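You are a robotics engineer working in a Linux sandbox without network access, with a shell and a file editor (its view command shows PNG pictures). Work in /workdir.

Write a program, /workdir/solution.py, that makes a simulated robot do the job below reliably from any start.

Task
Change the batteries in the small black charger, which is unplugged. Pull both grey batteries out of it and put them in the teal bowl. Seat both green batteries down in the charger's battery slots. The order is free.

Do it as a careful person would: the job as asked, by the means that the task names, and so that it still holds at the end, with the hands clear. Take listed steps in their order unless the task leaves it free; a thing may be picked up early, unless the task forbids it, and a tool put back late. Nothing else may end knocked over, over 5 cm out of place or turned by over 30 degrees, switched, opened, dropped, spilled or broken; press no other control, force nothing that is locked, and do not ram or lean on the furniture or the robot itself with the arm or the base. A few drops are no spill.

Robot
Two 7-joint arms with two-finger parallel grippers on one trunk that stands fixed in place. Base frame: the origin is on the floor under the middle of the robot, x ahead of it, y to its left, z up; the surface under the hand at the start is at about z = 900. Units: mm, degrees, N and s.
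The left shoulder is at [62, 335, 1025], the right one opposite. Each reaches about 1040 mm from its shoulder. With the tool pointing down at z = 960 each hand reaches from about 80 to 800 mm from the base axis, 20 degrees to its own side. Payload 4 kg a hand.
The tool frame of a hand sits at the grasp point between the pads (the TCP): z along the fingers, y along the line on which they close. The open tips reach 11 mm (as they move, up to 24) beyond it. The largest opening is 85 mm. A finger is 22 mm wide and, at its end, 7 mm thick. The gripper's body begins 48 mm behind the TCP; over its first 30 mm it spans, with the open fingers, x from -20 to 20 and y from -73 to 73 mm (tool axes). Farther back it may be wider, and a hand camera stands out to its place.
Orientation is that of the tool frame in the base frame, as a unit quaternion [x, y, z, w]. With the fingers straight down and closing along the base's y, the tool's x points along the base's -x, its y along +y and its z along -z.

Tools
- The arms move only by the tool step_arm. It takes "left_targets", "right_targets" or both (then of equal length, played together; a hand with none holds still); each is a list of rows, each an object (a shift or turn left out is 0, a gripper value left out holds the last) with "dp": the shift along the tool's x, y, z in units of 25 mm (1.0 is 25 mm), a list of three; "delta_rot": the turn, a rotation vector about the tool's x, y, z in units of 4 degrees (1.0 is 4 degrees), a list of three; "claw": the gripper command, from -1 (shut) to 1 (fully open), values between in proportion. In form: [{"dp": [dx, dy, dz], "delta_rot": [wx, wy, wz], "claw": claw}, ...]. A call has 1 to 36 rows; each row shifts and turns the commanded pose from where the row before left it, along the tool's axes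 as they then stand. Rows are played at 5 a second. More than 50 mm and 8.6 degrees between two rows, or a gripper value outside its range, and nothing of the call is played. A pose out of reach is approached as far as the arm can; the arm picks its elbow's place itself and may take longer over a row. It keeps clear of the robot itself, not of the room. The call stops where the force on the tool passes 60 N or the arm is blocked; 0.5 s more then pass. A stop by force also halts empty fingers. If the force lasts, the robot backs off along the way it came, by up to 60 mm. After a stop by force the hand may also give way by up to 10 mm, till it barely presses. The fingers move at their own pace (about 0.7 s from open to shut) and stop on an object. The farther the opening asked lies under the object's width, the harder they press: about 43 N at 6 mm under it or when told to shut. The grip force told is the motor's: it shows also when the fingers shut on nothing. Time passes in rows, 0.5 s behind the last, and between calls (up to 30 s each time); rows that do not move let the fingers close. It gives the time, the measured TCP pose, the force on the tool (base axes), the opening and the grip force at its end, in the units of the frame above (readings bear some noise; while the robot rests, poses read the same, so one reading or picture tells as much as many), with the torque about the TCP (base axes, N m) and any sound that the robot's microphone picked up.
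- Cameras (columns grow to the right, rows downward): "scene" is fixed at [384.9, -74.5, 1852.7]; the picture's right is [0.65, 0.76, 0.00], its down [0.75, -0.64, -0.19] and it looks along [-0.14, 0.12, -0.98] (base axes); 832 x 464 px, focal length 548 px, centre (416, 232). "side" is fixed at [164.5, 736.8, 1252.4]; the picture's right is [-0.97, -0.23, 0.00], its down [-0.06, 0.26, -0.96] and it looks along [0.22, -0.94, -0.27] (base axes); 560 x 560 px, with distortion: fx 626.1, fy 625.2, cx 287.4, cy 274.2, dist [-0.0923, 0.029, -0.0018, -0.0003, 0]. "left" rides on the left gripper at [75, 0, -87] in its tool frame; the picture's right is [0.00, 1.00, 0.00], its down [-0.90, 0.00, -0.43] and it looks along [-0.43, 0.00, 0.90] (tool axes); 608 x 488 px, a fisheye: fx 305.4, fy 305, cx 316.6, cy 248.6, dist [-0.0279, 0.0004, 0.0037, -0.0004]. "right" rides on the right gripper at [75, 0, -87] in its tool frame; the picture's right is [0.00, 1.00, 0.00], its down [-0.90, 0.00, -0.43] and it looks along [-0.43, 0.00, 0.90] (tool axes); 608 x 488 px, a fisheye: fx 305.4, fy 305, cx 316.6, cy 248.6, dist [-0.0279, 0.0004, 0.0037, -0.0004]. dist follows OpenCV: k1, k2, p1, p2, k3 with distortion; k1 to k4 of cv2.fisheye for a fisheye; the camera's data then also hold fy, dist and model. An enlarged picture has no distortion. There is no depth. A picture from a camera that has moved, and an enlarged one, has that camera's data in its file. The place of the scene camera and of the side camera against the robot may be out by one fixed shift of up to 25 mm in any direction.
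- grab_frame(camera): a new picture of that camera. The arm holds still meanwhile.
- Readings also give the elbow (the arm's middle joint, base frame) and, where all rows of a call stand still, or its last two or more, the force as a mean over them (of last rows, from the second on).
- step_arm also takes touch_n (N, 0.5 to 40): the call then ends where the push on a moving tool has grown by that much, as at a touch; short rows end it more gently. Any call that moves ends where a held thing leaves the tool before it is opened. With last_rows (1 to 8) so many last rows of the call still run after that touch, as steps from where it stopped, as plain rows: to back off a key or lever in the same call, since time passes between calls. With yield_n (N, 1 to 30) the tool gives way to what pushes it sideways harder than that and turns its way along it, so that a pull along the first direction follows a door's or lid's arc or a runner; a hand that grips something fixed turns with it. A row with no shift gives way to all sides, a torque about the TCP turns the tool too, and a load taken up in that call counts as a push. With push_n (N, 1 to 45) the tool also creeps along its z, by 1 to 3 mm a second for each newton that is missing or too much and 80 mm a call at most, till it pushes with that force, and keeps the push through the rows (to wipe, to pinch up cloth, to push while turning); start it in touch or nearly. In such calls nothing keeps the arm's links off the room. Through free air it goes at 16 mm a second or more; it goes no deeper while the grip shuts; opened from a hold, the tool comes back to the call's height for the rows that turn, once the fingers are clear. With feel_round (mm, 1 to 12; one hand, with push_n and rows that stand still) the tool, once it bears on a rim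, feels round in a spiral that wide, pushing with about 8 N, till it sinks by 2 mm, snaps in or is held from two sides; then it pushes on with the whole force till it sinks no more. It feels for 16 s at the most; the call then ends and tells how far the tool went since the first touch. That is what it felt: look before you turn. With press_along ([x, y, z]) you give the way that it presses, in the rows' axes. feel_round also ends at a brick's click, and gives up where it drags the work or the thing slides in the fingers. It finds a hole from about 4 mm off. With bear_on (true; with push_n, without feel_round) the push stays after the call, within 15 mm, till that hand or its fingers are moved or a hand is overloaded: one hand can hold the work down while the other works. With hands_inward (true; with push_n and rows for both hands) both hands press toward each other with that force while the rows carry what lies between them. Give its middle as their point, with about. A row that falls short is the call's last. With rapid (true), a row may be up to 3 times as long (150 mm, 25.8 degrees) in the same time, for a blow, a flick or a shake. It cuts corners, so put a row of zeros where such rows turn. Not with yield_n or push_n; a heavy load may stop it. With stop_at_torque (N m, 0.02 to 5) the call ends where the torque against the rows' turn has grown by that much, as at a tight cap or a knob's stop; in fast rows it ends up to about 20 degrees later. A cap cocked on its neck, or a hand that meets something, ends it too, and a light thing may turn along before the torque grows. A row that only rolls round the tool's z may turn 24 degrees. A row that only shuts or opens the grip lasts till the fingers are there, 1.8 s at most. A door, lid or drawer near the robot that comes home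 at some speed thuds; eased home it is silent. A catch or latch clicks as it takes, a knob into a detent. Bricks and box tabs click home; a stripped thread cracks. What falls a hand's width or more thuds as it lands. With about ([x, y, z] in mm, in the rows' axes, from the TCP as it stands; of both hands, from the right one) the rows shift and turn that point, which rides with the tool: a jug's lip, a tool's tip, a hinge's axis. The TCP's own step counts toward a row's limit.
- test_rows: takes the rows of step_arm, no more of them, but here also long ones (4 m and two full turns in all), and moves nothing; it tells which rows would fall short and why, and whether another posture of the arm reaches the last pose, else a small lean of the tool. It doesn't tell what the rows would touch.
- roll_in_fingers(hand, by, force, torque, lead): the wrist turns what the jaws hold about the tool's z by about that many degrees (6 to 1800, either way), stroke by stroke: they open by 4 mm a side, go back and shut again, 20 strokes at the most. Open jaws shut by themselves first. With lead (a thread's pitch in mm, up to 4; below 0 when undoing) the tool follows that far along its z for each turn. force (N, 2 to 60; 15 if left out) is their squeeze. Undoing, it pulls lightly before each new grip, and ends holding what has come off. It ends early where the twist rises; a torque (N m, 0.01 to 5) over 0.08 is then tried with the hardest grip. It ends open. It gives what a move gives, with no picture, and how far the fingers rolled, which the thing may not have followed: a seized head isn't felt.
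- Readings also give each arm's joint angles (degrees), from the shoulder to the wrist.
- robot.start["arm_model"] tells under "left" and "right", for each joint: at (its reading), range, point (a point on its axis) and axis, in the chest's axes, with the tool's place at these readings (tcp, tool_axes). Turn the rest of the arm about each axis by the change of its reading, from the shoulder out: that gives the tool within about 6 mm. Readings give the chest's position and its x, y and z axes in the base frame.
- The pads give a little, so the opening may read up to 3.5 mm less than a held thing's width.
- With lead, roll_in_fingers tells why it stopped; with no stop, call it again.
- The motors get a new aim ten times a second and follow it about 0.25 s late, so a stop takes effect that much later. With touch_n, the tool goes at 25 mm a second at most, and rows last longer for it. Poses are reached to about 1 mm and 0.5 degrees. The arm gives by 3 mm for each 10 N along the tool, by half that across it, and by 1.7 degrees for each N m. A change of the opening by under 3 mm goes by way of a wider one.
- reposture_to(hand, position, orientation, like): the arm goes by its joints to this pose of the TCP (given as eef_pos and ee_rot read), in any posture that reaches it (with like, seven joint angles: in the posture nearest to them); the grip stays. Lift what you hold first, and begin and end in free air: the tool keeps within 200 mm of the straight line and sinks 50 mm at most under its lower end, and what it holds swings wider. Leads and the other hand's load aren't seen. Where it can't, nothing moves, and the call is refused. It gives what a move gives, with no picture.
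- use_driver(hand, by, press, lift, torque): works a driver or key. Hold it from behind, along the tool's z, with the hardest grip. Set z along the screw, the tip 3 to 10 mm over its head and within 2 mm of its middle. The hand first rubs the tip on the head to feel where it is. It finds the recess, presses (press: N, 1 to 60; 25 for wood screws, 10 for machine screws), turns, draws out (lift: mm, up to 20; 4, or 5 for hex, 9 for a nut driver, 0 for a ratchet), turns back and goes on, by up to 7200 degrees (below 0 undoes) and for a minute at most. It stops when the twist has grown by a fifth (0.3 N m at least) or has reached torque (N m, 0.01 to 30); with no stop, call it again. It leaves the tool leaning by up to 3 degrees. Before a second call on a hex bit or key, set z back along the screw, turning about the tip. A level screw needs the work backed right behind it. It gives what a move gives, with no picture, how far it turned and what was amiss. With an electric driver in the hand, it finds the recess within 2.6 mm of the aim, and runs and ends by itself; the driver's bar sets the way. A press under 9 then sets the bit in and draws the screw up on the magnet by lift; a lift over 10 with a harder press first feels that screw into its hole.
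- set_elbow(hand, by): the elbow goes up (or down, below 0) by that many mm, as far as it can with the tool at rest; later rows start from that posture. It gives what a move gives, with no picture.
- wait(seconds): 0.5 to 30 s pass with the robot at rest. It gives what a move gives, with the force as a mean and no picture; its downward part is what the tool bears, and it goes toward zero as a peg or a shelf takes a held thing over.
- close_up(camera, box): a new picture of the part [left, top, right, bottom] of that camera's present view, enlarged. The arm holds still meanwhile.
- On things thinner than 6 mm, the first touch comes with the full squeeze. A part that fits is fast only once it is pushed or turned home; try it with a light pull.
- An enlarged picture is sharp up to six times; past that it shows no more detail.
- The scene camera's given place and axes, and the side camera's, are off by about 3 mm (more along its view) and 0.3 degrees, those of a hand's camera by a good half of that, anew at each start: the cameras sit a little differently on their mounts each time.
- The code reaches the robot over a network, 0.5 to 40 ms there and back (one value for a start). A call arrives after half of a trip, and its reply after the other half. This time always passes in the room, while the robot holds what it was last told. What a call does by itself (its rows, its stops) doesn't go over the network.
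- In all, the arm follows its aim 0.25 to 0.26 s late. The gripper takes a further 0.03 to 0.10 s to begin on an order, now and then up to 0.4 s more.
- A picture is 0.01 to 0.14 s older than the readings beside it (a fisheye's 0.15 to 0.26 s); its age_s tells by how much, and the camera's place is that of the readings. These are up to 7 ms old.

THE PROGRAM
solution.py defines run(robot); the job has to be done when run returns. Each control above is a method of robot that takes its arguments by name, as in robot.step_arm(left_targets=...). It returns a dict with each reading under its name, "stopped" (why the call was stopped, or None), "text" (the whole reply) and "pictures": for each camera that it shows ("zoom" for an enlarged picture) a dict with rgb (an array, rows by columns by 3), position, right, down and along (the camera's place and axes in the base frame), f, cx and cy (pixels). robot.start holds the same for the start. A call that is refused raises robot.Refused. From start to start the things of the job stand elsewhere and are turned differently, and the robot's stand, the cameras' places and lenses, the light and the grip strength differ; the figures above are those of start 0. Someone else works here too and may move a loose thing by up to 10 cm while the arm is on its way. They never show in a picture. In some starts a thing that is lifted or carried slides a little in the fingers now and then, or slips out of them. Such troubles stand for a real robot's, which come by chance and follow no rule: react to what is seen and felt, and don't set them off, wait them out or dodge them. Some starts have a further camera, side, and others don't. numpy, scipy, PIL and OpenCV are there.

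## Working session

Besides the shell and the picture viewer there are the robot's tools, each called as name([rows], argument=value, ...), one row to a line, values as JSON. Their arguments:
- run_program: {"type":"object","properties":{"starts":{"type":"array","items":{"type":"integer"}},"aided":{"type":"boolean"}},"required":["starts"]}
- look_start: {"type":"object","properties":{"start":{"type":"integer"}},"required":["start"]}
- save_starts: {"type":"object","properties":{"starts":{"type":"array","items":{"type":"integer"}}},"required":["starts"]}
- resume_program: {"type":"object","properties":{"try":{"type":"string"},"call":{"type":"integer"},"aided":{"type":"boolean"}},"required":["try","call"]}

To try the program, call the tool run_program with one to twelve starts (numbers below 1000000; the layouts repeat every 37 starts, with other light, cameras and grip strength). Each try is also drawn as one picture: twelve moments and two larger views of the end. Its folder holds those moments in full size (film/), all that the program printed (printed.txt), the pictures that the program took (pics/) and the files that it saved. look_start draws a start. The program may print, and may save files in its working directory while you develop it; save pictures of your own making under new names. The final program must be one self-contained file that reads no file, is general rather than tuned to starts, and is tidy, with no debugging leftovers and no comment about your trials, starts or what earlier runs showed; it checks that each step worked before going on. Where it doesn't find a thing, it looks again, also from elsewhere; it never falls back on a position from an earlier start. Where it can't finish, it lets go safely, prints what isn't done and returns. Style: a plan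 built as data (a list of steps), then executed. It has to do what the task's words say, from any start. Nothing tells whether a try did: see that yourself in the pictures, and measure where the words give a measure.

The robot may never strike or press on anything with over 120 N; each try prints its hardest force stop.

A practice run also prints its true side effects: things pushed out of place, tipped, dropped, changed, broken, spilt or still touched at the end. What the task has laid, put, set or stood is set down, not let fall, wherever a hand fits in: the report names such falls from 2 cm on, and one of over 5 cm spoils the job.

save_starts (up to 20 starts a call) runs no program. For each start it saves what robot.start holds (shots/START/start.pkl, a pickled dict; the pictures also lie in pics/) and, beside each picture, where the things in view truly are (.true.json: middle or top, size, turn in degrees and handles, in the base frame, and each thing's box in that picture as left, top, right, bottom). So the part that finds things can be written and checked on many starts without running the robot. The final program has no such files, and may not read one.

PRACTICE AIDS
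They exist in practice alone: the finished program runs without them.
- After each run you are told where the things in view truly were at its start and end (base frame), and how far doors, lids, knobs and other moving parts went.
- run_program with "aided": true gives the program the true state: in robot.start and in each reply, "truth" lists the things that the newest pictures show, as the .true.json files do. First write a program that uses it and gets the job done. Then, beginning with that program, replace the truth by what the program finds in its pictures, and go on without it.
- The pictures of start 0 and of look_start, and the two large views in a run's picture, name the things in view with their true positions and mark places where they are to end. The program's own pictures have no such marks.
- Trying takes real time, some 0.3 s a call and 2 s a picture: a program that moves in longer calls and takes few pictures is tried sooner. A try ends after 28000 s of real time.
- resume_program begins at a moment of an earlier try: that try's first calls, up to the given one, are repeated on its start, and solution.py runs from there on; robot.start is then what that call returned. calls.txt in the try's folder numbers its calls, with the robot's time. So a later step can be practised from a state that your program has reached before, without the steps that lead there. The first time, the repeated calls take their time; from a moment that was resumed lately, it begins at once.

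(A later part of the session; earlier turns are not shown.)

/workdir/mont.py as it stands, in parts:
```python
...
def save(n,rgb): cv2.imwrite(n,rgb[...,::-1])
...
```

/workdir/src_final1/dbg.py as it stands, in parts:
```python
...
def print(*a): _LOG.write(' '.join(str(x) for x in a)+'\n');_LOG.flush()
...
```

View /tmp/touch239.png

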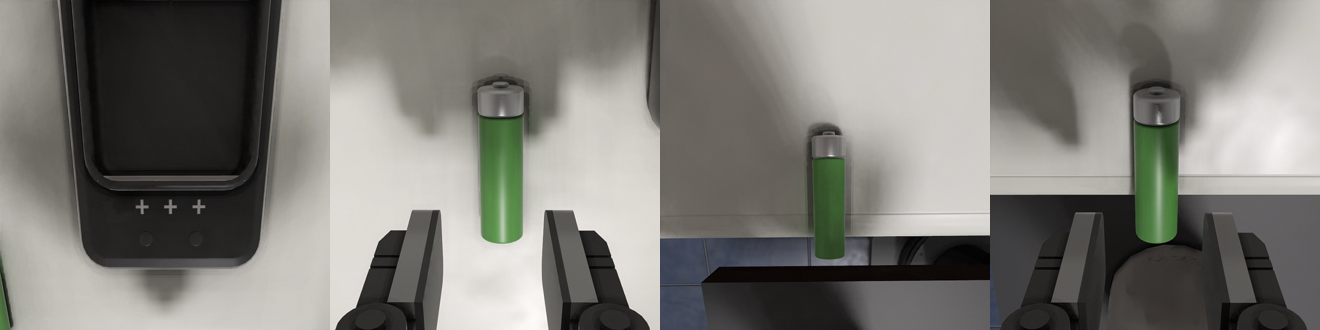

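```bash
cd /workdir && python3 -c "
from PIL import Image
fs=['02_48s','06_117s','07_144s','08_172s']
ims=[Image.open(f'runs/030_start239/film/{n}.png').convert('RGB') for n in fs]
print(ims[0].size)
w,h=ims[0].size
box=(int(w*0.22),int(h*0.02),int(w*0.62),int(h*0.72))
ims=[i.crop(box).resize((620,604),Image.LANCZOS) for i in ims]
o=Image.new('RGB',(1240,1208))
for k,i in enumerate(ims): o.paste(i,((k%2)*620,(k//2)*604))
o.save('/tmp/film239.png')
"
```

```text
(640, 400)
```

View /tmp/film239.png

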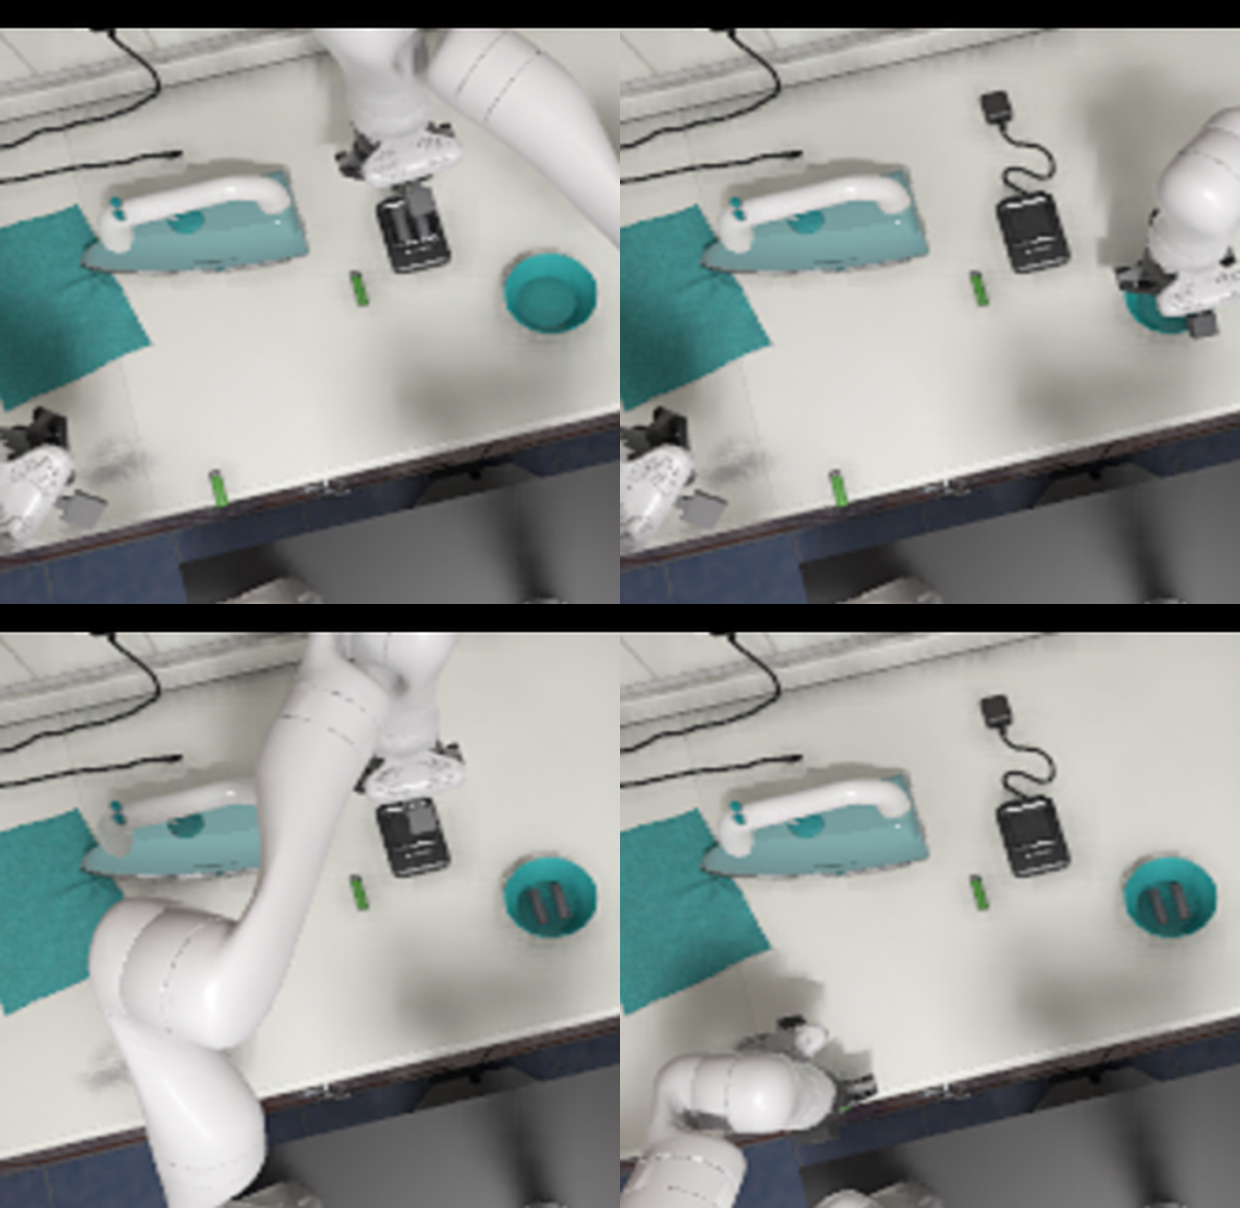

